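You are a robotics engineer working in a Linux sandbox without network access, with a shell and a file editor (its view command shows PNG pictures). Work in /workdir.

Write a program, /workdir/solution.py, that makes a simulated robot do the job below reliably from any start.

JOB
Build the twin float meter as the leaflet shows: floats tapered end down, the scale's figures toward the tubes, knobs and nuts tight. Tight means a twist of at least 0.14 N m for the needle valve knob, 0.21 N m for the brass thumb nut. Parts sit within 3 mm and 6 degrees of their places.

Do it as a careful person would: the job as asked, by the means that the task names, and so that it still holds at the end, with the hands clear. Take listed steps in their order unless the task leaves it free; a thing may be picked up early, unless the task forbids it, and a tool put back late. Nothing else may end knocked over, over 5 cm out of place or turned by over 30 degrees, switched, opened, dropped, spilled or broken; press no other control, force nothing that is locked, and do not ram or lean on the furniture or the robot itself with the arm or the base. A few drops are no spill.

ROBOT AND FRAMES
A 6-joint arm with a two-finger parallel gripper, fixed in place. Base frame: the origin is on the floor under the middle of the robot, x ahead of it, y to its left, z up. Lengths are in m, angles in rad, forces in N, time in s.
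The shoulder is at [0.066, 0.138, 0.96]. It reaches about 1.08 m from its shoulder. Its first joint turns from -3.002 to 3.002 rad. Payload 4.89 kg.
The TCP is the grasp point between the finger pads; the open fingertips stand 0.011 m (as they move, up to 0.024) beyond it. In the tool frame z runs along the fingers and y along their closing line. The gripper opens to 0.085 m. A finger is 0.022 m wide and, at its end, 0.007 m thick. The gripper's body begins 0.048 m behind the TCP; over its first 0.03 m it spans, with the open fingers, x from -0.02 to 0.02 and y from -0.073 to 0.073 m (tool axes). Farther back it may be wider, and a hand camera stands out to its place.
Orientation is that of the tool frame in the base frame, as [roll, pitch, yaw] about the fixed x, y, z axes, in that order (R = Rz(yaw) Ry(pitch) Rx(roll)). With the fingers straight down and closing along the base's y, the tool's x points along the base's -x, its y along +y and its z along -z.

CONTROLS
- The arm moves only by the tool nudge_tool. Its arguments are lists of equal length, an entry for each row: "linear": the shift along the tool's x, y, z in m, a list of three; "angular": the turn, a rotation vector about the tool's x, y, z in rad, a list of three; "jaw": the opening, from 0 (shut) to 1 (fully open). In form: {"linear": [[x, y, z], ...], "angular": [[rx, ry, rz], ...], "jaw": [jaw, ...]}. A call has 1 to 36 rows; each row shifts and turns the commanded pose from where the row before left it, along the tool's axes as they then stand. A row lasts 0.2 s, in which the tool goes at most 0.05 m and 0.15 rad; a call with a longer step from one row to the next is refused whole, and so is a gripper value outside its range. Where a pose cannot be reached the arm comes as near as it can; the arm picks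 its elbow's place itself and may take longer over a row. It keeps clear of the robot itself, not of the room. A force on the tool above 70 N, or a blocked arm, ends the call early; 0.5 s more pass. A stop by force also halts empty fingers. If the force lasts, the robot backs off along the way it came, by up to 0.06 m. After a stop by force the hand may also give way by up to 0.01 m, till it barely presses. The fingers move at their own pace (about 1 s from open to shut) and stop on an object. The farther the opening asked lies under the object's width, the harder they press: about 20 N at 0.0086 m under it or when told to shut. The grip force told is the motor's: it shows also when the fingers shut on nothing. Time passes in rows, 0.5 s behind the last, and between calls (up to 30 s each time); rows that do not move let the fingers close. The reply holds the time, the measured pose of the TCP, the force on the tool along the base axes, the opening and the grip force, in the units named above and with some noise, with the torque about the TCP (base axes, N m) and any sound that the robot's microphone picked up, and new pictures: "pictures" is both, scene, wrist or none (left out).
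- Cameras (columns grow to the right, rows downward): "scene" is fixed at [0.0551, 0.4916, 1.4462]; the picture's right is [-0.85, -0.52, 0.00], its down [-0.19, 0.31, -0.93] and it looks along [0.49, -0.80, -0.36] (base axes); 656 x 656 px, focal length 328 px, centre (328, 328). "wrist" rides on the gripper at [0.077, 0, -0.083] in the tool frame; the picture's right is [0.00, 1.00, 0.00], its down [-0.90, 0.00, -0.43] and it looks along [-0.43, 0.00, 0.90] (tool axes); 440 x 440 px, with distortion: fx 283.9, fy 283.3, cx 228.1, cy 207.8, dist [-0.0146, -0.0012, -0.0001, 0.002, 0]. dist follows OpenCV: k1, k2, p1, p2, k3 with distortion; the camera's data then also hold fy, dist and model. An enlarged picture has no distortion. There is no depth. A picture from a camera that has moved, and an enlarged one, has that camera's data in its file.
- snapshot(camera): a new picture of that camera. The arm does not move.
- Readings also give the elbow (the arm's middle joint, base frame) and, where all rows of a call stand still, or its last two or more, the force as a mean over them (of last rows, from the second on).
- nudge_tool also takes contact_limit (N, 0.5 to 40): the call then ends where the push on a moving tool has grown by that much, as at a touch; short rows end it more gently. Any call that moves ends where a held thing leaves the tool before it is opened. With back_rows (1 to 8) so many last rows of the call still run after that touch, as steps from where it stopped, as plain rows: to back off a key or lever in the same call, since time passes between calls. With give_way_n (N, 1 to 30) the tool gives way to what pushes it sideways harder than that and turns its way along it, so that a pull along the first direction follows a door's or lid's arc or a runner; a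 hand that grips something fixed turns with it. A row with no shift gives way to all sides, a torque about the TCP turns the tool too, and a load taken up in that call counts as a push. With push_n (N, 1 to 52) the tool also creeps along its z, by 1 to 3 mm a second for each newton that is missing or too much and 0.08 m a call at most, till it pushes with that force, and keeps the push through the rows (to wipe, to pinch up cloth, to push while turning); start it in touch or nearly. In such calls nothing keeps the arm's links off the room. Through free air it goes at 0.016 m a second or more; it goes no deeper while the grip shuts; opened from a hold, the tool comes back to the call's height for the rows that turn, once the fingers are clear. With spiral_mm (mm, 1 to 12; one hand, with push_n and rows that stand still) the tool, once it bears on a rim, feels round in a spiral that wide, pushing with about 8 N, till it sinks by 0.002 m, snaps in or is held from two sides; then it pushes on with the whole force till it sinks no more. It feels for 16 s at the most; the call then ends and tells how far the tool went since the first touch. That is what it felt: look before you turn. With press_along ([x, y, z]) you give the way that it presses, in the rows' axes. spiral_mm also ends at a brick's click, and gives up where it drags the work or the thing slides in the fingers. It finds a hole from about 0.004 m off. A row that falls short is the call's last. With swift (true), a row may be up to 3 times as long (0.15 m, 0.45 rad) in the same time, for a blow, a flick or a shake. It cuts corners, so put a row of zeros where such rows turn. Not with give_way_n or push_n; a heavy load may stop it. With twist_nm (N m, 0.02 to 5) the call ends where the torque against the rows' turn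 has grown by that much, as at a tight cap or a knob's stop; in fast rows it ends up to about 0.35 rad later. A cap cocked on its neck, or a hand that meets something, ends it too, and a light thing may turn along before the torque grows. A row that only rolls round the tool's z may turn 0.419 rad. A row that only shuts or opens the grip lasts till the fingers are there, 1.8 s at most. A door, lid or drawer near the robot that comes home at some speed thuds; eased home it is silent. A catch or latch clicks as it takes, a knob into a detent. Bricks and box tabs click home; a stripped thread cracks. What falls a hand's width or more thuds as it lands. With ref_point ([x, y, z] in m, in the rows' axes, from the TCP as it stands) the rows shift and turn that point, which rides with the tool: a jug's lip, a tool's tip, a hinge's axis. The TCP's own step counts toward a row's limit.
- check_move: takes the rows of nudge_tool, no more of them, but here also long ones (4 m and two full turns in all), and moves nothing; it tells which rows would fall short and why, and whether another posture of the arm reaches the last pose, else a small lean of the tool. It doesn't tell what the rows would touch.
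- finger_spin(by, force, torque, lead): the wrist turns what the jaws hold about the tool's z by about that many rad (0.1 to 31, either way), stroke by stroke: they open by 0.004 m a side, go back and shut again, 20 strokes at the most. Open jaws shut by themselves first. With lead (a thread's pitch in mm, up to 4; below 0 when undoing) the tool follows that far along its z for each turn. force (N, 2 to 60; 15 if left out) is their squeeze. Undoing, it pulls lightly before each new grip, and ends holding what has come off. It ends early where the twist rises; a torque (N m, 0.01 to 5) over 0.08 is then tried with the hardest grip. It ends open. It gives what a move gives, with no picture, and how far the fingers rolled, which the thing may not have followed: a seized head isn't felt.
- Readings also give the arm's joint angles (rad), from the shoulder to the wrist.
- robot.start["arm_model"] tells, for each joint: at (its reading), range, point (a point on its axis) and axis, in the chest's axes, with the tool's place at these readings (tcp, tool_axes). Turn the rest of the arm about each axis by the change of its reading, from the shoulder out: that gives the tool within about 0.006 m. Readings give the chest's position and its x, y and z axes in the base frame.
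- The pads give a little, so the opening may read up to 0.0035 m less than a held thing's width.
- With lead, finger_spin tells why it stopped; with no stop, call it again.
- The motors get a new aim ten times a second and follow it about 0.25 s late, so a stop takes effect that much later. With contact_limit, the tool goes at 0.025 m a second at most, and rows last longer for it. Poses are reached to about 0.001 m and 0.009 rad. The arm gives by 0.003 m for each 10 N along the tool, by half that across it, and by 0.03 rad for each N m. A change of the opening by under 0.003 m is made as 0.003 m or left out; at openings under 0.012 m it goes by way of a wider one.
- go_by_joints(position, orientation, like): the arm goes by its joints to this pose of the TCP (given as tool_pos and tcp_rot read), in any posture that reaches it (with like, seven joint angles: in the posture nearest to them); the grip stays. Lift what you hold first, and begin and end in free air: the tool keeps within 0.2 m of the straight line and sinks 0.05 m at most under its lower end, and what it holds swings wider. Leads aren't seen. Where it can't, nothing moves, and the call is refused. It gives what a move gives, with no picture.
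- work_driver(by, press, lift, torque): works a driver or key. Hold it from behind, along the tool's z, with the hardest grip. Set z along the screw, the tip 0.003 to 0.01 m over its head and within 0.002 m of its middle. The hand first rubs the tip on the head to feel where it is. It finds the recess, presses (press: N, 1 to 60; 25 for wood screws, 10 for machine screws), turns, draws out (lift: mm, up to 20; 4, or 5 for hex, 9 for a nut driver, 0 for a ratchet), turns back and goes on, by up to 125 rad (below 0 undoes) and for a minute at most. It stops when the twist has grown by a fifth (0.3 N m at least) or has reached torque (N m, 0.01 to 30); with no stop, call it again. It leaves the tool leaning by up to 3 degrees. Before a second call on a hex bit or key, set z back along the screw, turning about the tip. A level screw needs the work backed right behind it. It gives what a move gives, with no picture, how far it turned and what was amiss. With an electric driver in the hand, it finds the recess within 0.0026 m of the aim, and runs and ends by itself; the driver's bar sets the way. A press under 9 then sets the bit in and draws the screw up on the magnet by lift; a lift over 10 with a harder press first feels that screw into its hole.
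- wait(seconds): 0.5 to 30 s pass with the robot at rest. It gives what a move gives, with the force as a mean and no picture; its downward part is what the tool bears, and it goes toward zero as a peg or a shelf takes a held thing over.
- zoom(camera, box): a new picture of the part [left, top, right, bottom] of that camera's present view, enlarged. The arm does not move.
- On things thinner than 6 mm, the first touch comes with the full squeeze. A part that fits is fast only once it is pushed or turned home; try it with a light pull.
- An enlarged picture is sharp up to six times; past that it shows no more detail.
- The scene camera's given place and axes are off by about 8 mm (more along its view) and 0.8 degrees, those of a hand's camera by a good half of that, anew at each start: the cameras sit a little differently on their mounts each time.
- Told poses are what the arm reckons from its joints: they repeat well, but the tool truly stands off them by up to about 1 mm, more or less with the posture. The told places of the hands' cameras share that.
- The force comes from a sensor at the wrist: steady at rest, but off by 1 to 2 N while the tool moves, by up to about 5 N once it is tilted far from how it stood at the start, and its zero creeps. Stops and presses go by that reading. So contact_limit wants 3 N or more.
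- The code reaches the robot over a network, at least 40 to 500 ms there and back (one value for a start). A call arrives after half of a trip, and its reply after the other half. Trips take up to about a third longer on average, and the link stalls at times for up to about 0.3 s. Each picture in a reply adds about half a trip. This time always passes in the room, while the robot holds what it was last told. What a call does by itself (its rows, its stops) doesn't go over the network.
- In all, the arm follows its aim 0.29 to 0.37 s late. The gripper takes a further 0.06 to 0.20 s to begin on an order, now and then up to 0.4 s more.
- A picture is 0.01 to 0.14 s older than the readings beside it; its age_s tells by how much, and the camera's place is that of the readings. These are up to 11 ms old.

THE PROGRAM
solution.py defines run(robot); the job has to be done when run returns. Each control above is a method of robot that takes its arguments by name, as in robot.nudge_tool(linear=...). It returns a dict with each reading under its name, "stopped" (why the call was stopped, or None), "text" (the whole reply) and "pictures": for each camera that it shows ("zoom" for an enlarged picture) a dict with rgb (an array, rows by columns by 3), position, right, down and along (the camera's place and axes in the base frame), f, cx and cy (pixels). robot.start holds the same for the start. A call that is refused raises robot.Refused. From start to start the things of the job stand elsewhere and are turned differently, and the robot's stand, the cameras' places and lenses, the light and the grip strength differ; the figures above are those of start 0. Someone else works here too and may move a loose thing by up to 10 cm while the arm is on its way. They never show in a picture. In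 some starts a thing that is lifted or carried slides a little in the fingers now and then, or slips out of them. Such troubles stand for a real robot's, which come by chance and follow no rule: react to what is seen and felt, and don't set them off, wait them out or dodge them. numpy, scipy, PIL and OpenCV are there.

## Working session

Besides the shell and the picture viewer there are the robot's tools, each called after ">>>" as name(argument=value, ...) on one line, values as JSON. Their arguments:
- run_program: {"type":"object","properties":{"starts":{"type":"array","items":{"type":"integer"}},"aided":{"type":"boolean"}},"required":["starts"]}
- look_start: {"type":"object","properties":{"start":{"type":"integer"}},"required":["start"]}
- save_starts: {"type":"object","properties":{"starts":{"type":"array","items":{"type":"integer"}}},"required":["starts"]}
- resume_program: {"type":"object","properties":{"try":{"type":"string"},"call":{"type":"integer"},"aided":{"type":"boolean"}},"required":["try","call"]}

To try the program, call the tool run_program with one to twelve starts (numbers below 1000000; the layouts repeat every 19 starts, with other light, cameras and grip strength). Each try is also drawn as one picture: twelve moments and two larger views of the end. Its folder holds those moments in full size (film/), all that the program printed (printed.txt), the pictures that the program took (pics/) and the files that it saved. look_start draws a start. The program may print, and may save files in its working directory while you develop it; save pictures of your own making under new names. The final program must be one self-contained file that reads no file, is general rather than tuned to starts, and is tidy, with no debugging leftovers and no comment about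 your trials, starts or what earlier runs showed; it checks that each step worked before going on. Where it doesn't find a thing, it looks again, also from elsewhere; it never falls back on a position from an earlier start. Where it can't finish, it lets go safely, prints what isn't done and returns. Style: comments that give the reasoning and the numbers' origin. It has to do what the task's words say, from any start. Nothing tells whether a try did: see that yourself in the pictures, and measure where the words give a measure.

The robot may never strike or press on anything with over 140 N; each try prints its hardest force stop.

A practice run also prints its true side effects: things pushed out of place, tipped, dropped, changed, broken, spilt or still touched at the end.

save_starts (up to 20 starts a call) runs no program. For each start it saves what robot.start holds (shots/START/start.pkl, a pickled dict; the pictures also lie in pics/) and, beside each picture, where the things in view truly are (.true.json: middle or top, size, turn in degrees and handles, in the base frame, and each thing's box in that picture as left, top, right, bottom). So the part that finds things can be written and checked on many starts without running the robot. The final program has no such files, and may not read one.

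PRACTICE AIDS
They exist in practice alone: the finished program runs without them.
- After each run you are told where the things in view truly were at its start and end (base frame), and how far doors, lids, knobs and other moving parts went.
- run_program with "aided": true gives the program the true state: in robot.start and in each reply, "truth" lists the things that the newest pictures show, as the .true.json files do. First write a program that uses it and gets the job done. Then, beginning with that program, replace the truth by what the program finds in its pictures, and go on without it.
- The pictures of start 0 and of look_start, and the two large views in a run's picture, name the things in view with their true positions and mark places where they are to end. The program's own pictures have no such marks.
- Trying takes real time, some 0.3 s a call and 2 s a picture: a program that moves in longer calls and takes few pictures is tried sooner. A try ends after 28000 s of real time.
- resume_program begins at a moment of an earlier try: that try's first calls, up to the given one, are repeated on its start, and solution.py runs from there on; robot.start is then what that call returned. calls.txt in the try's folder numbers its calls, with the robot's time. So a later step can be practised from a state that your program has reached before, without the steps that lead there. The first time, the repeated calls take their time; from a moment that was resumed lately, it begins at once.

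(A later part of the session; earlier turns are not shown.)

```bash
cd /workdir; cat dev/p85_hands.py dev/p88_screwing.py
```

```text
# ------------------------------------------------------------------ handling

TOUCH = 4.0  # N: a light touch that is still well above the sensor's noise in motion
HOVER = 10 * MM

# Where to try again (mm) when a part meets the rim. Round holes have about 1.3 mm of play and
# chamfer; a slot has 0.3 mm and no chamfer, but only the way across it matters at first.
ROUND_TRIES = [np.zeros(3)] + [1.8 * MM * heading(np.radians(a)) for a in (0, 180, 60, 240, 120, 300)]
SLOT_TRIES = [y * MM * EY for y in (0, 0.45, -0.45, 0, 0.9, -0.9, 0.2, -0.2, 1.35, -1.35, 0.7, -0.7, 1.8, -1.8, 2.3, -2.3)]


class Hands:
    """Takes parts up and puts them into seats, by sight and then by feel."""

    def __init__(self, world, finder):
        self.world, self.arm, self.finder, self.eyes = world, world.arm, finder, finder.eyes

    def holds(self, part):
        # The pads give, so the opening reads up to 3.5 mm under the width.
        return -3.5 * MM < self.arm.gap - part.kind.width < 2 * MM

    def check_hold(self):
        if not self.holds(self.world.held):
            raise Trouble("it slipped out of the fingers")

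    def stopovers(self, part):
        """Where a part may be put down to be taken anew: upright if possible, else lying, else as it is."""
        kind, spot = part.kind, self.finder.free_spot(part)
        holders = [holder for holder in self.world.holders if kind.plate and kind in holder.kinds
                   and all(other.distance(holder.pose((0, 0, 0.05))) > 3 * MM for other in self.world.standing(part))]
        seats = [Seat([kind], holder.local @ level_pose((0, 0, 0), yaw), holder.carrier, holder.depth / MM)
                 for holder in holders for yaw in (0, np.pi)]
        level = turn(self.finder.bench.yaw * EZ)
        ways = [] if kind.plate else [level]
        if kind.turned:
            ways += [level @ turn(yaw * EZ) @ turn(np.pi / 2 * EX) for yaw in np.radians((90, 270, 0, 180))]
        if kind.plate:
            face_up = turn(-np.sign(-part.pose.R[2, 1] or 1) * np.pi / 2 * EX)
            ways += [level @ turn(yaw * EZ) @ face_up for yaw in np.radians((90, 270, 0, 180))]
        else:
            ways.append(part.pose.R)
        poses = [rest(self.world, kind, Pose(spot - R @ kind.shape.middle, R)) for R in ways]
        return seats + [Seat([kind], pose) for pose in poses]

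    def advance(self, part, seat):
        """Takes a part to its seat or, if no good grip suits both ends, a stage nearer. True if it is in."""
        stopovers = self.stopovers(part)
        useful = list(itertools.takewhile(
            lambda s: np.linalg.norm(s.pose.p - part.pose.p) > 0.03 or angle(s.pose.axis, part.pose.axis) > 0.4, stopovers))
        # A move that costs 6 has a weak grip and passes within a millimetre or two of several things.
        for goal, limit in [(seat, 6)] + [(stopover, np.inf) for stopover in useful] + [(seat, np.inf)]:
            move = plan_move(self.world, part, goal.pose, limit)
            if move.take is not None:
                break
        else:
            raise NoWay("there is no room to take it")
        say("plan", "seat" if goal is seat else stopovers.index(goal), round(move.cost, 2), "grip", mm(move.grip.tool.p), round(np.degrees(angle(move.grip.tool.axis, -EZ))), "slant", round(np.degrees(angle(move.take.pose.axis, -EZ))))  #D
        self.pick(part, move)
        for goal in [goal] + stopovers:
            with contextlib.suppress(NoWay):
                self.deliver(goal)
                return goal is seat
        raise Trouble("there is no room to put it down")

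    def reach_down(self, goal):
        """Lowers the open fingers round a part. The force reading wavers while the tool moves, so
        only a second stop at the same height counts as a touch."""
        arm = self.arm
        arm.follow([goal.shifted(STANDOFF * EZ)], rest=0)
        for _ in range(4):
            before = arm.pose.p[2]
            if arm.line(goal, 0.005, contact_limit=TOUCH + 1):
                return
            say("reach stop", mm(arm.pose.p - goal.p), arm.force.round(1))  #D
            if before - arm.pose.p[2] < 0.7 * MM:
                break
        if arm.pose.p[2] - goal.p[2] > 2 * MM:
            raise Trouble("the fingers met something on the way down")
        arm.rise(MM)

    def pick(self, part, move):
        world, arm, kind = self.world, self.arm, part.kind
        part.pose = move.start
        world.travel(move.take.pose.shifted(STANDOFF * EZ), move.take.gap)
        view = self.eyes.zoom(part.middle, kind.shape.size + 0.025)
        seen = Finding(Evidence([view], world.standing(part)), [view], kind, part.pose,
                       (0, 0, 1e3, 1e4, 1e4, 1e4 * kind.turned), 4)
        say("hover", show(seen, self.finder.bench), mm(seen.middle - part.middle))  #D
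        keep("hover", world, views=[view], part=part.name, pose=part.pose)  #D
        if seen.quality < 0.6 * SURE[kind.paint] or np.linalg.norm(seen.middle - part.middle) > 5 * MM:
            raise Trouble("it isn't where it was seen")
        take, part.pose = seen.pose @ part.pose.inverse() @ move.take.pose, seen.pose
        self.reach_down(take)
        arm.set_gap(0)
        say("shut", mm(arm.gap), arm.reply["grip_force"], arm.force)  #D
        if not self.holds(part):
            shut = arm.gap
            arm.set_gap(max(move.take.gap, shut + 4 * MM))
            raise Trouble(f"the fingers shut to {shut / MM:.0f} mm")
        # The pads have pushed the part to their middle and set it square between them.
        tool = part.pose.inverse() @ arm.pose
        closing = unit(tool.R[:, 1] * [1, 1, 0]) if kind.turned else np.round(tool.R[:, 1])
        tool = tool.turned(swing(tool.R[:, 1], closing), tool.p)
        world.held, world.in_hand = part, tool.shifted(-closing * (closing @ tool.p)).inverse()
        arm.rise(STANDOFF)
        self.check_hold()
        if not kind.plate:
            self.look_in_hand()

    def look_in_hand(self):
        """Corrects the held part's pose in the fingers. False if it has slid noticeably."""
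        world, part, tool = self.world, self.world.held, self.arm.pose
        self.check_hold()
        shape, was = part.shape, tool @ world.in_hand
        view = self.eyes.zoom(was(shape.middle), shape.size + 0.012)
        others = [(thing.shape, thing.pose) for thing in world.standing() if thing.distance(was(shape.middle)) < 0.1]
        # One picture tells little of depth and tilt, so the pose as gripped counts, unless another fits far better.
        fit = Fit([view], shape, was, (2, 2, 1.5, 1, 1, 0.8, 0.6), (1, 0.2, 8, 60, 40, 20), others, axes=tool.R)
        slid = [Fit([view], shape, was.turned(lean * tool.R[:, 1], tool.p), (4, 3, 2, 2, 1.5, 1, 1, 0.8, 0.6),
                    (0, 0.2, 0, 20, 0, 10), others, 6, tool.R) for lean in (0, -0.12, 0.12, -0.3, 0.3)]
        best = max([fit] + slid, key=lambda f: f.support + 0.1 * (f is fit))
        say("inhand", round(fit.support, 2), fit.points, [round(f.support, 2) for f in slid], best is fit, mm(tool.local(best.pose.p) - world.in_hand.p), np.degrees(turn_vector(best.pose.R @ was.R.T) @ tool.R).round(1), "gap", mm(self.arm.gap))  #D
        keep("inhand", world, views=[view], part=part.name, pose=was, fit=best.pose)  #D
        part.pose, world.in_hand = best.pose, tool.inverse() @ best.pose
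        return np.linalg.norm(best.pose(part.kind.hull) - was(part.kind.hull), axis=1).max() < 2.5 * MM

    def deliver(self, seat):
        """Brings the held part into a seat, and lets go only once it is in."""
        world, arm, part = self.world, self.arm, self.world.held
        slotted = part.kind.plate and seat.depth > 0
        keeps_face = np.array([True, False]) if part.kind.plate else True
        for _ in range(5):
            stance = best_stance(world, Grip(part.kind, world.in_hand.inverse()), seat.pose, world.obstacles(), keeps_face)
            if stance.pose is None:
                raise NoWay("there is no room for the hand")
            hover = stance.pose.shifted((seat.depth + HOVER) * EZ)
            # Before the lines of a slot a plate's edges are easily mistaken, so it is looked at elsewhere.
            world.travel(self.over_bench(hover) if slotted else hover)
            if not self.look_in_hand():
                continue
            if slotted:
                world.travel(hover)
            if seat.carrier is world.base:
                before = seat.pose
                view = self.eyes.zoom(world.base.pose((0, -0.01, 0.04)), 0.2)
                keep("base", world, views=[view])  #D
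                if not self.finder.fit_base(view):
                    self.finder.find_base()
                if np.linalg.norm(seat.pose.p - before.p) > 3 * MM:
                    continue
            home = self.homing(seat.pose)
            if self.slot_in(home, seat) if slotted else self.feel_in(home, seat.depth, ROUND_TRIES):
                if part.kind in THREADS and seat.carrier is world.base:
                    self.start_thread(seat.pose.p)
                part.pose = arm.pose @ world.in_hand
                arm.set_gap(stance.gap)
                world.held = None
                arm.rise(STANDOFF)
                return
        raise Trouble("it doesn't go into its place")

    def over_bench(self, pose):
        """The tool's pose shifted to where the held part hangs low over the bare bench, if there is room."""
        world = self.world
        shift = self.finder.free_spot(world.held) - (pose @ world.in_hand).p
        poses = (pose.shifted(shift + height * EZ) for height in np.arange(0.025, 0.2, 0.025))
        return next((p for p in poses if world.clearance(p, world.moving_balls(), world.obstacles()) > 10 * MM), pose)

    def homing(self, goal):
        """The tool's pose, nearest to its present one, at which the held part is at a goal."""
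        now = self.arm.aim @ self.world.in_hand
        if self.world.held.kind.turned:
            R = turn(swing(now.axis, goal.axis)) @ now.R
        else:
            R = max(goal.R, goal.R @ turn(np.pi * EZ), key=lambda R: np.trace(R @ now.R.T))
        return Pose(goal.p, R) @ self.world.in_hand.inverse()

    def lower(self, height, force=TOUCH):
        """Lowers the held part till it rests, or the TCP is at a height. After each stop the arm
        starts anew from where it is, so it follows a chamfer."""
        arm = self.arm
        for _ in range(8):
            before = arm.pose.p[2]
            free = arm.line(arm.aim.shifted((height - arm.aim.p[2]) * EZ), 0.002, contact_limit=force)
            say("  lower", free, mm(arm.pose.p[2] - height), arm.force.round(1), arm.torque.round(2), mm(arm.pose.p - arm.aim.p))  #D
            self.check_hold()
            if free or before - arm.pose.p[2] < 0.7 * MM:
                return

    def feel_in(self, home, depth, tries, beyond=3 * MM):
        """Lowers the part at places round the tool's pose `home`, till it sinks below the rim."""
        arm = self.arm
        for offset in tries:
            arm.line(home.shifted(offset + (depth + 4 * MM) * EZ), 0.01, rest=1)
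            self.lower(home.p[2] - beyond)
            if 3 * MM < arm.pose.p[2] - home.p[2] < depth - 8 * MM:
                # It is in, but binds on a long way down, as the head does on the rods.
                self.lower(home.p[2] - beyond, 2 * TOUCH)
            say("feel", mm(offset), "above", mm(self.arm.pose.p[2] - home.p[2]), "off", mm((self.arm.pose @ self.world.in_hand).p - (home @ self.world.in_hand).p))  #D
            if arm.pose.p[2] - home.p[2] < max(depth / 2, depth - 8 * MM, 3 * MM):
                return True
            arm.rise(home.p[2] + depth + 4 * MM - arm.aim.p[2])
        return False

    def slot_in(self, home, seat):
        """Feeds a plate in by one corner, draws that to the slot's end, and rights the plate about it.

        So only the way across the slot has to be found; its walls then turn the plate square.
        """
        arm, slot, dip, inset = self.arm, seat.pose, 6 * MM, 3 * MM
        along, lift = slot.R[:, 0], seat.depth - dip
        corner = slot((40 * MM, 0, lift))
        tip = 0.11 * slot.R[:, 1]  # this keeps the other corner 2.8 mm above the rim
        tipped = home.shifted(lift * EZ).turned(tip, corner).shifted(-inset * along)
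        if not self.feel_in(tipped, dip, [slot.R @ offset for offset in SLOT_TRIES], beyond=0):
            return False
        arm.line(arm.aim.shifted(2.5 * inset * along), 0.001, contact_limit=TOUCH - 1)
        corner = (arm.aim @ tipped.inverse())(corner - inset * along)
        say("slot end", bool(arm.stopped), mm(slot.local(corner)), arm.force.round(1))  #D
        start = arm.aim
        arm.follow([start.turned(-t * tip, corner) for t in np.arange(1, 9) / 8], contact_limit=2 * TOUCH)
        say("righted", bool(arm.stopped), arm.force.round(1), arm.torque.round(2), mm(slot.local((arm.pose @ self.world.in_hand).p)))  #D
        self.lower(home.p[2] - 3 * MM)
        say("slot above", mm(arm.pose.p[2] - home.p[2]))  #D
        if arm.pose.p[2] - home.p[2] < seat.depth / 2:
            return True
        arm.rise(seat.depth)
        return False

    def start_thread(self, centre):
        """A first bit of a turn makes the thread catch, so that the part can't topple when it is let go."""
        world, arm = self.world, self.arm
        balls, obstacles = swept_balls(round(world.held.kind.width / MM) + 11, round(arm.gap / MM)), world.obstacles()
        poses = (arm.aim.turned(-a * EZ, centre) for a in np.arange(0.08, 0.5, 0.08))
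        arm.follow(list(itertools.takewhile(lambda pose: world.clearance(pose, balls, obstacles) > 2 * MM, poses)))
        world.held.turning = 0.0
        say("start thread", arm.force.round(1), arm.torque.round(2))  #D

    def recover(self, part):
        """After a trouble, leaves the hand empty and clear. Gives the place where the part was last seen."""
        world, arm = self.world, self.arm
        if world.held is part and self.holds(part):
            arm.rise(STANDOFF)
            for stopover in self.stopovers(part):
                if world.held is part and self.holds(part):
                    with contextlib.suppress(Trouble):
                        self.deliver(stopover)
        if world.held is part:
            part.pose = arm.pose @ world.in_hand
            if self.holds(part):
                self.lower(world.bench_height)
                arm.set_gap(arm.gap + 6 * MM)
            world.held = None
        arm.rise(STANDOFF)
        return np.r_[part.middle[:2], min(part.middle[2], world.floor(part.middle) + part.shape.size / 3)]


# ------------------------------------------------------------------ screwing

class Thread:
    """How far (mm) a part goes down from its first touch, at which pitch, and the twist (N m) that is
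    tight. `tips` is a height of the fingertips over the bench at which the pads cover it all the way."""

    def __init__(self, travel, pitch, twist, tips):
        self.travel, self.twist, self.tips = travel * MM, twist, tips * MM
        self.turning = 2 * np.pi * travel / pitch


THREADS = {KNOB: Thread(5.9, 1.0, 0.14, 58), NUT: Thread(7.9, 1.25, 0.21, 171.5)}


class Screwing:
    """Turns a knob or a nut, in strokes as wide as the room beside the rods allows."""
    ROLL = 0.41  # rad a row, just under the arm's limit
    STEP = 0.2  # rad between two readings of the twist, which grows by 0.1 N m in that once a part is seated
    SIDE_STIFFNESS = 5000  # N/m, of the hand across its axis

    def __init__(self, hands, part):
        self.hands, self.world, self.arm, self.part = hands, hands.world, hands.arm, part
        self.thread, self.width = THREADS[part.kind], part.kind.width
        self.gap = self.width + 8 * MM
        self.low, self.high = self.window()
        self.rest_force, self.rest_twist = np.zeros(3), 0.0

    def stance(self, roll):
        height = self.world.bench_height + self.thread.tips + fingertip(self.width)
        return self.arm.linkage.rolled(np.r_[self.part.pose.p[:2], height], -EZ, roll)

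    def window(self):
        """The widest range of the last joint, up to 2.4 rad, in which the hand keeps 3 mm clear."""
        balls = swept_balls(round(self.gap / MM), round(self.width / MM))
        obstacles, rolls = self.world.obstacles(self.part), np.arange(-2.9, 2.91, 0.04)
        runs = [list(run) for clear, run in itertools.groupby(
            rolls, lambda roll: self.world.clearance(self.stance(roll), balls, obstacles) > 3 * MM) if clear]
        runs = [run for run in runs if run[-1] - run[0] > self.STEP]
        if not runs:
            raise NoWay("there is no room to turn it")
        run = max(runs, key=lambda run: min(run[-1] - run[0], 2.4) - 0.03 * abs(np.mean(run)))
        half = min(run[-1] - run[0], 2.4) / 2
        middle = np.clip(0, run[0] + half, run[-1] - half)
        return middle - half, middle + half

    def __enter__(self):
        """Brings the open fingers down round the part."""
        world, arm, finder = self.world, self.arm, self.hands.finder
        world.travel(self.stance(self.low).shifted(STANDOFF * EZ), self.gap)
        if not finder.fit_base(finder.eyes.zoom(world.base.pose((0, -0.01, 0.04)), 0.2)):
            finder.find_base()
            world.travel(self.stance(self.low).shifted(STANDOFF * EZ), self.gap)
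        say("window", round(self.low, 2), round(self.high, 2))  #D
        self.hands.reach_down(self.stance(self.low))
        self.rest_force, self.rest_twist = arm.force, arm.torque[2]
        arm.set_gap(0)
        return self

    def __exit__(self, *trouble):
        if self.world.held is None:
            self.arm.set_gap(max(self.gap, self.arm.gap + 4 * MM))
            self.arm.rise(STANDOFF)

    def rolling(self, by, gap):
        count = int(abs(by) / self.ROLL) + 1
        return [(STILL, by / count * EZ, gap)] * count

    def regrip(self, back):
        """Rows that open, go back and shut. They also yield to the side force of the last grip:
        the base is loose, and about 10 N would drag it."""
        side = (self.arm.force - self.rest_force) * [1, 1, 0]
        centring = (np.linalg.norm(side) > 1.5) * 0.6 * side / self.SIDE_STIFFNESS @ self.arm.aim.R
        return ([(STILL, STILL, self.gap), (centring, STILL, self.gap)] + self.rolling(-back, self.gap)
                + [(STILL, STILL, self.gap), (STILL, STILL, 0)])

    def turn_by(self, stroke, count=1):
        """Some strokes in one call, with a new grip wherever the window ends. Gives the twist after them."""
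        rows, roll = [], self.arm.linkage.roll(self.arm.aim)
        for k in range(count):
            if roll + stroke > self.high + 0.02:
                rows += [(shift * (k == 0), spin, gap) for shift, spin, gap in self.regrip(roll - self.low)]
                roll = self.low
            rows += self.rolling(stroke, 0) + [(STILL, STILL, 0)] * 2
            roll += stroke
        free = self.arm.send(rows)
        self.part.turning += count * stroke
        say("stroke", round(self.part.turning / 2 / np.pi, 2), "twist", round(self.arm.torque[2] - self.rest_twist, 2), (self.arm.stopped or "")[:70], self.arm.force.round(1), self.arm.torque.round(2), mm(self.arm.gap), self.arm.reply["grip_force"], round(self.arm.linkage.roll(self.arm.pose), 2), mm(self.arm.pose.p - self.part.pose.p), heard(self.arm))  #D
        if not free:
            raise Trouble(f"a stroke was stopped: {self.arm.stopped}")
        if not self.hands.holds(self.part):
            raise Trouble("it isn't between the fingers")
        return self.arm.torque[2] - self.rest_twist

    def run_down(self, turning):
        """Full strokes up to a total turning. False if the twist rises first."""
        sweep, most = self.high - self.low, 1
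        while turning - self.part.turning > self.STEP:
            stroke = min(sweep, turning - self.part.turning)
            if self.turn_by(stroke, min(most, int((turning - self.part.turning) / stroke))) > 0.1:
                return False
            most = self.arm.ROWS // (6 + 2 * len(self.rolling(sweep, 0)))
        return True

    def has_caught(self):
        """A light pull tells whether the thread holds."""
        held = self.arm.aim
        self.arm.line(held.shifted(3 * MM * EZ), 0.001, contact_limit=TOUCH - 1)
        caught = self.arm.pose.p[2] - held.p[2] < 2 * MM
        say("pull", caught, bool(self.arm.stopped), mm(self.arm.pose.p - held.p), self.arm.force.round(1))  #D
        self.arm.line(held, 0.002)
        return caught

    def screw_in(self):
        """Runs the part down to a quarter of a turn short of its seat."""
        if self.run_down(np.pi) and not self.has_caught():
            self.world.held, self.world.in_hand = self.part, self.arm.pose.inverse() @ self.part.pose
            raise Trouble("its thread didn't catch")
        self.run_down(self.thread.turning - 0.5 * np.pi)  #FULL

    def wring(self, goal):
        """Turns on in steps till the twist reaches a goal, or the pads slip. Gives the highest twist read.

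        The arm's own stop by torque isn't used: it comes late and then turns the part back.
        """
        highest, stalled = 0.0, 0
        for _ in range(60):
            twist = self.turn_by(self.STEP)
            stalled = stalled + 1 if 0.1 < highest > twist - 0.015 else 0
            highest = max(highest, twist)
            if highest >= goal or stalled == 6:
                break
        return highest

    def tighten(self):
        """Aims well above the twist that is asked for; a weak grip slips a little before that."""
        twist = self.wring(self.thread.twist + 0.08)
        say("TIGHT", self.part.name, round(twist, 2))  #D
        if twist < self.thread.twist:
            raise Trouble(f"its twist came to {twist:.2f} N m only")
```

```bash
cd /workdir; cat dev/p90_job.py dev/p80_finder.py dev/p70_eyes.py
```

```text
# ------------------------------------------------------------------- the job

class Step:
    """A part's place on the base (mm): the height of its foot when it is let go, how far below the
    rim that is, and how much farther it then drops or is screwed down."""

    def __init__(self, kind, x, y, z, depth, drop=0):
        self.kind, self.release, self.depth = kind, at_mm(x, y, z), depth
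        self.end = self.release.shifted(-(THREADS[kind].travel if kind in THREADS else drop * MM) * EZ)


# In the leaflet's order; the wide tube is on the left. The heights were felt out with the parts.
STEPS = ([Step(KNOB, s * PORT_X, PORT_Y, 46.7, 2.6) for s in (-1, 1)]
         + [Step(kind, s * SOCKET_X, TUBE_LINE, *heights)
            for kinds, heights in (((WIDE_BUSH, NARROW_BUSH), (32, 8)), ((WIDE_TUBE, NARROW_TUBE), (40, 10)),
                                   ((WIDE_FLOAT, NARROW_FLOAT), (132, 8, 92)), ((WIDE_STOP, NARROW_STOP), (132, 8)))
            for s, kind in zip((-1, 1), kinds)]
         + [Step(SCALE, 0, BACK_SLOT, 24, 16), Step(GUARD, 0, FRONT_SLOT, 24, 16), Step(HEAD, 0, TUBE_LINE, 152, 32)]
         + [Step(NUT, s * ROD_X, TUBE_LINE, 175.9, 8) for s in (-1, 1)])

TOLERANCE = 3 * MM


class Job:
    ROUNDS = 12  # moves and new attempts for one part

    def __init__(self, robot):
        self.world = World(robot)
        self.world.parts = [Part(step.kind) for step in STEPS]
        self.finder = Finder(self.world)
        self.hands = Hands(self.world, self.finder)
        self.done = 0

    def mount(self, part, pose):
        part.on_base = pose
        self.world.move_base(self.world.base.pose)

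    def glance(self, part, step):
        """Whether the part shows at its end place, from where the hand is."""
        end = self.world.base.pose @ step.end
        view = self.finder.eyes.zoom(end(part.shape.middle), part.shape.size + 0.03)
        keep("check", self.world, views=[view], part=part.name, pose=end)  #D
        pose = self.finder.mounted_pose([view], part, [end])
        return pose is not None and pose.p[2] - end.p[2] < TOLERANCE

    def examine(self, part, step):
        """How far above its end place close looks from two sides show the part; infinite if they don't show it."""
        self.finder.find_base()
        end = self.world.base.pose @ step.end
        way = step.release.p[2] + step.depth * MM - step.end.p[2]
        views = []
        for aside in (0.6, -0.6):
            with contextlib.suppress(NoWay):
                views.append(self.finder.eyes.look(end(part.shape.middle) + way / 2 * EZ, part.shape.size + way + 0.03,
                                                   self.finder.front + aside, 0.8, 0.32))
        keep("examine", self.world, views=views, part=part.name, pose=end)  #D
        pose = self.finder.mounted_pose(views, part, [end.shifted(up * EZ) for up in np.arange(0, way + 3 * MM, 5 * MM)])
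        return np.inf if pose is None else pose.p[2] - end.p[2]

    def locate(self, part, step, last_seen):
        """Finds a part anew. If it was lost at its seat, it may have gone in, wholly or part of the way."""
        end = self.world.base.pose @ step.end
        near = last_seen is not None and np.linalg.norm((last_seen - end.p)[:2]) < 0.04
        above = self.examine(part, step) if near else np.inf
        if above < TOLERANCE + (THREADS[part.kind].travel if part.kind in THREADS else 0):
            self.mount(part, step.end)
        elif np.isfinite(above):
            part.pose = self.world.base.pose @ step.end.shifted(above * EZ)
        elif not self.finder.find(part, last_seen):
            raise Trouble("it wasn't found")

    def finish(self, part, step):
        if part.kind in THREADS:
            self.mount(part, step.release)
            with Screwing(self.hands, part) as screwing:
                screwing.screw_in()
                if part.kind is KNOB:
                    screwing.tighten()
        self.mount(part, step.end)
        if not self.glance(part, step) and self.examine(part, step) > TOLERANCE:
            raise Trouble("it isn't seen in its place")

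    def fit_part(self, step):
        world, seat = self.world, Seat([step.kind], step.release, self.world.base, step.depth)
        part = min((p for p in world.parts if p.kind is step.kind and p.on_base is None),
                   key=lambda p: np.inf if p.pose is None else np.linalg.norm(p.middle - seat.pose.p))
        last_seen, complaint = None, "it took too many moves"
        for _ in range(self.ROUNDS):
            if part.pose is None:
                self.locate(part, step, last_seen)
            try:
                if part.on_base is not None or self.hands.advance(part, seat):
                    return self.finish(part, step)
                last_seen = part.middle
            except Trouble as trouble:
                complaint = str(trouble)
                print(f"{part.name}: {complaint}")
                say("TROUBLE", complaint, heard(world.arm))  #D
                part.on_base = None
                last_seen = self.hands.recover(part)
            part.pose = None
        raise Trouble(complaint)

    def work_on(self, nut, action):
        for attempts_left in (2, 1, 0):
            try:
                with Screwing(self.hands, nut) as screwing:
                    return action(screwing)
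            except Trouble as trouble:
                print(f"{nut.name}: {trouble}")
                say("TROUBLE", trouble)  #D
                self.world.arm.rise(STANDOFF)
                if not attempts_left:
                    raise
            finally:  #D
                nut_truth(self)  #D

    def tighten_nuts(self):
        """One nut alone would lever the head up over the nearer tube, so they are drawn down by turns."""
        first, second = (part for part in self.world.parts if part.kind is NUT)
        for nut in (first, second):
            self.work_on(nut, lambda screwing: screwing.wring(0.1))
        for nut in (first, second, first):
            self.work_on(nut, Screwing.tighten)

    def run(self):
        self.finder.find_fixtures()
        report(self)  #D
        for step in STEPS:
            say("=====", step.kind.name)  #D
            self.fit_part(step)
            self.done += 1
        nut_truth(self)  #D
        self.tighten_nuts()


def run(robot):
    robot = Spy(robot)  #D
    job = Job(robot)
    try:
        job.run()
    except (Trouble, robot.Refused) as trouble:
        print(f"Stopped: {trouble}.")
        print("Not done: " + ", ".join([step.kind.name for step in STEPS[job.done:]] + ["tightening the nuts"]))
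    job.world.arm.rise(0.08)
    finale(job)  #D


# --------------------------------------------------------- finding the parts

# Till they are found, the things on the bench are taken to fill these boxes: the tallest loose
# part stands 108 mm high, the base's rods 184 mm and the leaflet, behind them, 270 mm.
UNSEEN_FIXTURES = Thing("fixtures", Shape([Box((-700, 700), (-400, 400), (0, 200)),
                                           Box((-700, 700), (50, 400), (0, 280))], [], clear=True))
UNSEEN_PARTS = Thing("loose parts", Shape([Box((-600, 600), (-320, 400), (0, 112))], [], clear=True))

# Places (m, in the base's frame) that are looked at from two sides each, and those sides' azimuths.
SURVEYS = ((((-0.33, -0.04), (0, -0.04), (0.33, -0.04)), (0.65, -0.65)),
           (((0.42, -0.12), (0.14, -0.14), (-0.14, -0.14), (-0.42, -0.12), (-0.36, 0.16), (0, 0.06), (0.36, 0.16)),
            (1.2, -1.2)))

# The paints in the order in which they are looked for, the doubtful ones last, and the quality from
# which a finding is beyond doubt. Right ones reach 1.3 to 1.9, but only about 1 for glass and white.
SURE = {WHITE: 1.0, BLUE: 1.3, GREEN: 1.3, ORANGE: 1.3, YELLOW: 1.3, BRASS: 1.3, RED: 1.25, GLASS: 0.95, BLACK: 1.2}
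DOUBT = 0.3  # a finding so far under that still counts if there is no better one
# In the meter other parts hide much of a part, and the tubes shade the white scale, so less is asked.
IN_PLACE = {paint: (0.3 if paint is WHITE else 0.5) * sure for paint, sure in SURE.items()}


class Finder:
    def __init__(self, world):
        self.world, self.eyes = world, Eyes(world)
        self.bench, self.outline = None, None

    @property
    def front(self):
        return self.bench.yaw - np.pi / 2

    def find_fixtures(self):
        """Finds the base, and calibrates the camera on it; then the leaflet, the trays and the parts."""
        world, eyes = self.world, self.eyes
        self.bench = UNSEEN_FIXTURES.pose = find_bench(world.robot.start["pictures"]["scene"])
        world.things = [UNSEEN_FIXTURES]
        for aside in (0, 0.4, -0.4):
            overview = eyes.look(self.bench((0, -0.05, 0)), 2, self.front + aside, 0.25, 0.62)
            fit = spot_base(overview, self.bench, 0.25, 0.5)
            if fit.support > 0.35:
                break
        else:
            raise Trouble("the meter's base wasn't found")
        self.bench = UNSEEN_PARTS.pose = world.base.pose = level_pose((*fit.pose.p[:2], BENCH_HEIGHT), fit.pose.yaw)
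        leaflet = Thing("leaflet", LEAFLET, spot_leaflet(overview, self.bench), LEAFLET_COATS)
        world.things = [UNSEEN_PARTS, leaflet]
        self.calibrate()
        self.bench, leaflet.pose = world.base.pose, spot_leaflet(overview, world.base.pose)

        views = self.survey(*SURVEYS[0])
        self.outline = bench_outline([overview] + views)
        tube_tray, frame_tray = (Thing("tray", fit.shape, fit.pose) for fit in spot_trays(overview, views, self.bench))
        world.things = [leaflet, tube_tray, frame_tray]
        eyes.mount.gain = TRAY_BEIGE / tray_colour(overview, [tube_tray, frame_tray])
        world.holders = [Seat([kind], at_mm(x, y, TRAY_FLOOR), tube_tray, 12)
                         for kind, (x, y, _) in zip((WIDE_TUBE, NARROW_TUBE), TUBE_HOLDERS)]
        world.holders += [Seat([SCALE, GUARD], at_mm(0, y, TRAY_FLOOR), frame_tray, 16) for y in (SCALE_HOLDER, GUARD_HOLDER)]
        with self.wary():
            self.sort_out(views)

    def calibrate(self):
        """Looks at the base from far, near and all round: only so do a shift and a turn of the camera differ."""
        world, eyes, fits = self.world, self.eyes, []
        middle = world.base.pose((0, -0.008, 0.04))
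        for aside, slant, distance in ((0, 0.25, 0.6), (1.4, 0.54, 0.34), (0, 0.69, 0.34), (-1.4, 0.54, 0.34),
                                       (-0.3, 0.3, 0.3), (0.7, 0.14, 0.34), (-0.7, 0.5, 0.45)):
            fit = spot_base(eyes.look(middle, 0.19, self.front + aside, slant, distance), world.base.pose, 0.04, 0.12)
            say("calib", round(fit.support, 2), mm(fit.pose.p - world.base.pose.p))  #D
            if fit.support > 0.45:
                fits.append(fit)
            if len(fits) == 5:
                break
        if len(fits) < 3:
            raise Trouble("the meter's base wasn't seen well enough")
        world.base.pose = calibrate(eyes.mount, fits)
        say("mount", mm(eyes.mount.error.p), np.degrees(turn_vector(eyes.mount.error.R)).round(2), eyes.mount.gain.round(2))  #D

    @contextlib.contextmanager
    def wary(self):
        """While a part is missing it may stand anywhere, so the hand keeps above all of them."""
        self.world.things.append(UNSEEN_PARTS)
        try:
            yield
        finally:
            self.world.things.remove(UNSEEN_PARTS)

    def survey(self, places, asides):
        """Four enlarged pictures from each standpoint: the smallest part needs about 2 pixels a mm."""
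        views = []
        for k, (x, y) in enumerate(places):
            for aside in asides[::(-1) ** k]:
                try:
                    self.eyes.face(self.bench((x, y, 0)), self.front + aside, 0.55, 0.5)
                except NoWay:
                    continue
                camera = self.eyes.camera_at(self.world.arm.pose)
                views += [self.eyes.zoom(camera((right, down, 0.5)), 0.25) for right in (-0.11, 0.11) for down in (-0.125, 0.085)]
        return views

    def missing(self, paint):
        return [part for part in self.world.parts if part.pose is None and part.kind.paint is paint]

    def sort_out(self, views):
        """Finds the missing parts that some views of the bench hint at."""
        for paint, sure in SURE.items():
            doubtful = []
            for place in self.likely_places(views, paint):
                finding = self.inspect(paint, place)
                if finding is not None and finding.quality > sure:
                    self.accept(finding)
                elif finding is not None:
                    doubtful.append(finding)
            for finding in sorted(doubtful, key=lambda f: -f.quality):
                if any(part.kind is finding.kind for part in self.missing(paint)) and self.is_new(finding.middle):
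                    self.accept(finding)

    def loose_kinds(self, paint):
        return list(dict.fromkeys(p.kind for p in self.world.parts if p.on_base is None and p.kind.paint is paint))

    def is_new(self, place):
        return all(np.linalg.norm(part.middle - place) > 10 * MM for part in self.world.parts if part.pose is not None)

    def likely_places(self, views, paint):
        """Yields places worth a close look, the likeliest first, for as long as a part of the paint is missing."""
        plan, tried = Plan(self.bench((0, 0.05, 0)), 0.6, 3 * MM), []
        on_bench = np.zeros(plan.places.shape[:2], np.uint8)
        cv2.fillConvexPoly(on_bench, np.rint((self.outline - plan.corner) / plan.cell).astype(np.int32), 1)
        on_bench = cv2.dilate(on_bench, np.ones((5, 5)))
        # A part's middle is about 10 mm up, or 50 mm if it is tall or has fallen on the base.
        for height in (50, 10) if paint in (GLASS, WHITE) else (10, 50):
            if not self.missing(paint):
                return
            evidence, kinds = Evidence(views, self.world.standing()), [part.kind for part in self.missing(paint)]
            places = evidence.spots(paint, plan, BENCH_HEIGHT + height * MM, on_bench, 10 if paint is BLACK else 6)
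            places += [seat.pose(kind.shape.middle) for seat in self.world.holders for kind in set(kinds) if kind in seat.kinds]
            guesses = [recognise(self.world, evidence, kind, place, False) for place in places for kind in set(kinds)]
            guesses = sorted((g for g in guesses if g is not None and g.quality > 0.45), key=lambda g: -g.quality)
            say("guesses", kinds[0].name, height, [(round(g.quality, 2), self.bench.local(g.middle).round(3).tolist()) for g in guesses[:5]])  #D
            looks = len(kinds) + 2
            for guess in guesses:
                if looks and self.missing(paint) and self.is_new(guess.middle) and all(
                        np.linalg.norm(guess.middle - place) > 15 * MM for place in tried):
                    looks -= 1
                    tried.append(guess.middle)
                    yield guess.middle

    def inspect(self, paint, place):
        """The loose part of a paint that close looks at a place show, if any."""
        kinds, views, best = self.loose_kinds(paint), [], None
        span = max(kind.shape.size for kind in kinds) + 0.035
        # Starting on the side where the hand is saves a swing.
        side = np.sign(self.bench.local(self.eyes.camera_at(self.world.arm.pose).p - place + self.bench.p)[0]) or 1
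        for aside, slant in ((0.7, 0.55), (-0.7, 0.42), (0, 0.72)):
            try:
                views.append(self.eyes.look(place, span, self.front + side * aside, slant, 0.3))
            except NoWay:
                continue
            if len(views) > 1:
                evidence = Evidence(views, self.world.standing())
                findings = [f for f in (recognise(self.world, evidence, kind, place) for kind in kinds) if f is not None]
                best = max(findings, key=lambda f: f.quality, default=None)
                say("inspect", len(views), [show(f, self.bench) for f in findings])  #D
                keep("inspect", self.world, views=views, kinds=[k.name for k in kinds], place=place)  #D
                if best is None or not SURE[paint] - 2 * DOUBT < best.quality < SURE[paint] + 0.1:
                    break
                place = best.middle
        return best if best is not None and best.quality > SURE[paint] - DOUBT else None

    def accept(self, finding):
        """Gives the pose to a missing part of its kind; with none missing, someone has moved a known one."""
        parts = [part for part in self.world.parts if part.kind is finding.kind and part.on_base is None]
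        min(parts, key=lambda p: 0 if p.pose is None else np.linalg.norm(p.middle - finding.middle)).pose = finding.pose

    def find(self, part, last_seen=None):
        """Looks for a part where it was last seen, then all over the bench, from ever more sides."""
        with self.wary():
            finding = None if last_seen is None else self.inspect(part.kind.paint, last_seen)
            if finding is not None and finding.quality > SURE[part.kind.paint] - DOUBT / 2:
                self.accept(finding)
            for places, asides in SURVEYS:
                if part.pose is None:
                    self.sort_out(self.survey(places, asides))
        return part.pose is not None

    def fit_base(self, view):
        """Corrects the base's pose by a view of it. False if the view doesn't show it there."""
        world = self.world
        others = [(part.shape, part.pose) for part in world.parts if part.on_base is not None or part is world.held]
        for search in (3, 12):
            fit = Fit([view], BASE, world.base.pose, (search / 2, 2, 1.5, 1, 1, 0.8), LEVEL, others, search)
            say("base", mm(fit.pose.p - world.base.pose.p), round(np.degrees(fit.pose.yaw - world.base.pose.yaw), 2), round(fit.support, 2), fit.points)  #D
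            if fit.support > 0.42:
                world.move_base(fit.pose)
                return True
        return False

    def mounted_pose(self, views, part, poses):
        """The pose near one of some poses in the meter at which the views show a part, if they do."""
        if not views:
            return None
        eye, middle = np.mean([view.camera.p for view in views], 0), poses[0](part.shape.middle)
        known = []
        for thing in self.world.standing(part):
            # Only what is opaque and nearer hides the part's paint.
            hides = isinstance(thing, Part) and thing.kind.coats[0].paint not in (GLASS, PANE) and (
                np.linalg.norm(thing.middle - eye) < np.linalg.norm(middle - eye))
            known.append(Thing(thing.name, thing.shape, thing.pose, thing.coats if hides else ()))
        evidence = Evidence(views, known)
        best = max((Finding(evidence, views, part.kind, pose, (5, 5, 0.2, 1e3, 1e3, 1e3), 3) for pose in poses),
                   key=lambda finding: finding.quality)
        say("mounted", len(views), show(best, self.world.base.pose), mm(best.pose.p - poses[0].p))  #D
        return best.pose if best.quality > IN_PLACE[part.kind.paint] else None

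    def find_base(self):
        """Looks for the base from high above, after someone has moved it."""
        world = self.world
        for aside in (0, 0.8, -0.8):
            view = self.eyes.look(world.base.pose.p, 0.42, self.front + aside, 0.2, 0.5)
            if self.fit_base(view):
                return
            before, fit = world.base.pose, spot_base(view, world.base.pose, 0.12, 0.8)
            world.move_base(level_pose((*fit.pose.p[:2], BENCH_HEIGHT), fit.pose.yaw))
            if self.fit_base(view):
                return
            world.move_base(before)
        raise Trouble("the meter's base wasn't found again")

    def free_spot(self, part):
        """The roomiest place on the bare bench before the base, where a part can be stood or laid."""
        places = self.bench([(x, y, 0) for x in np.arange(-0.2, 0.21, 0.02) for y in np.arange(-0.22, -0.11, 0.015)])
        things = self.world.standing(part)
        # Low things such as a tray's rim hinder the hand less than tall ones.
        room = np.min([np.maximum(solid.distance(thing.pose.local(places + 2 * MM * EZ)), 0)
                       * (1.6 if solid.high[2] < 13 * MM else 1) for thing in things for solid in thing.shape.solids], 0)
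        edge = np.array([cv2.pointPolygonTest(self.outline, tuple(place[:2]), True) for place in places])
        return places[np.minimum(room, edge).argmax()]


# ------------------------------------------------------------------- looking

class Eyes:
    """Takes the wrist camera to where it sees a thing, and fits the thing to what it shows."""

    def __init__(self, world):
        self.world, self.arm, self.mount = world, world.arm, Mount()
        self.lens = View(world.robot.start["pictures"]["wrist"], self.mount)
        self.seat = self.arm.pose.inverse() @ self.lens.told

    def camera_at(self, pose):
        return pose @ self.seat @ self.mount.error

    def zoom(self, target, span):
        """An enlarged picture, about a span (m) wide at the target, from where the arm stands."""
        q = self.camera_at(self.arm.pose).local(target)
        side = self.lens.side
        # Beyond six times an enlargement shows no more.
        half = int(np.clip(self.lens.f * span / 2 / q[2], side / 12, side / 2 - 1))
        column, row = np.clip(self.lens.centre + self.lens.f * q[:2] / q[2], half, side - half).astype(int).tolist()
        reply = self.world.robot.zoom(camera="wrist", box=[column - half, row - half, column + half, row + half])
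        view = View(reply["pictures"]["zoom"], self.mount)
        view.note_hand(placed(gripper_balls(round(self.arm.gap / MM)), self.arm.pose))
        return view

    def gaze(self, target, azimuth, slant, distance):
        """The tool's pose at which the camera looks at the target from an azimuth, a slant off the vertical."""
        back = np.sin(slant) * heading(azimuth) + np.cos(slant) * EZ
        right = -heading(azimuth + np.pi / 2)
        return Pose(target + distance * back, np.c_[right, np.cross(-back, right), -back]) @ self.seat.inverse()

    def face(self, target, azimuth, slant, distance):
        """Faces a target from the given side, or from the nearest one that the arm can get to and that has a free view."""
        # Open fingers leave the widest view.
        gap = FULL_GAP if self.world.held is None else None
        balls, obstacles = gripper_balls(round(gap / MM)) if gap else self.world.moving_balls(), self.world.obstacles()
        others = [thing for thing in self.world.standing() if thing.distance(target) > 6 * MM]
        changes = sorted(itertools.product(np.arange(-2.4, 2.5, 0.3), (0, -0.2, 0.2), (0, 0.04, 0.08, -0.06, 0.14, -0.12)),
                         key=lambda c: abs(c[0]) + 2 * abs(c[1]) + 6 * abs(c[2]))
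        for aside, flatter, farther in changes:
            pose = self.gaze(target, azimuth + aside, slant + flatter, distance + farther)
            if self.world.clearance(pose, balls, obstacles) > 20 * MM and in_sight(target, self.camera_at(pose).p, others):
                with contextlib.suppress(NoWay):
                    return self.world.travel(pose, gap)
        raise NoWay("no place to look from")

    def look(self, target, span, azimuth, slant, distance):
        self.face(target, azimuth, slant, distance)
        return self.zoom(target, span)
```

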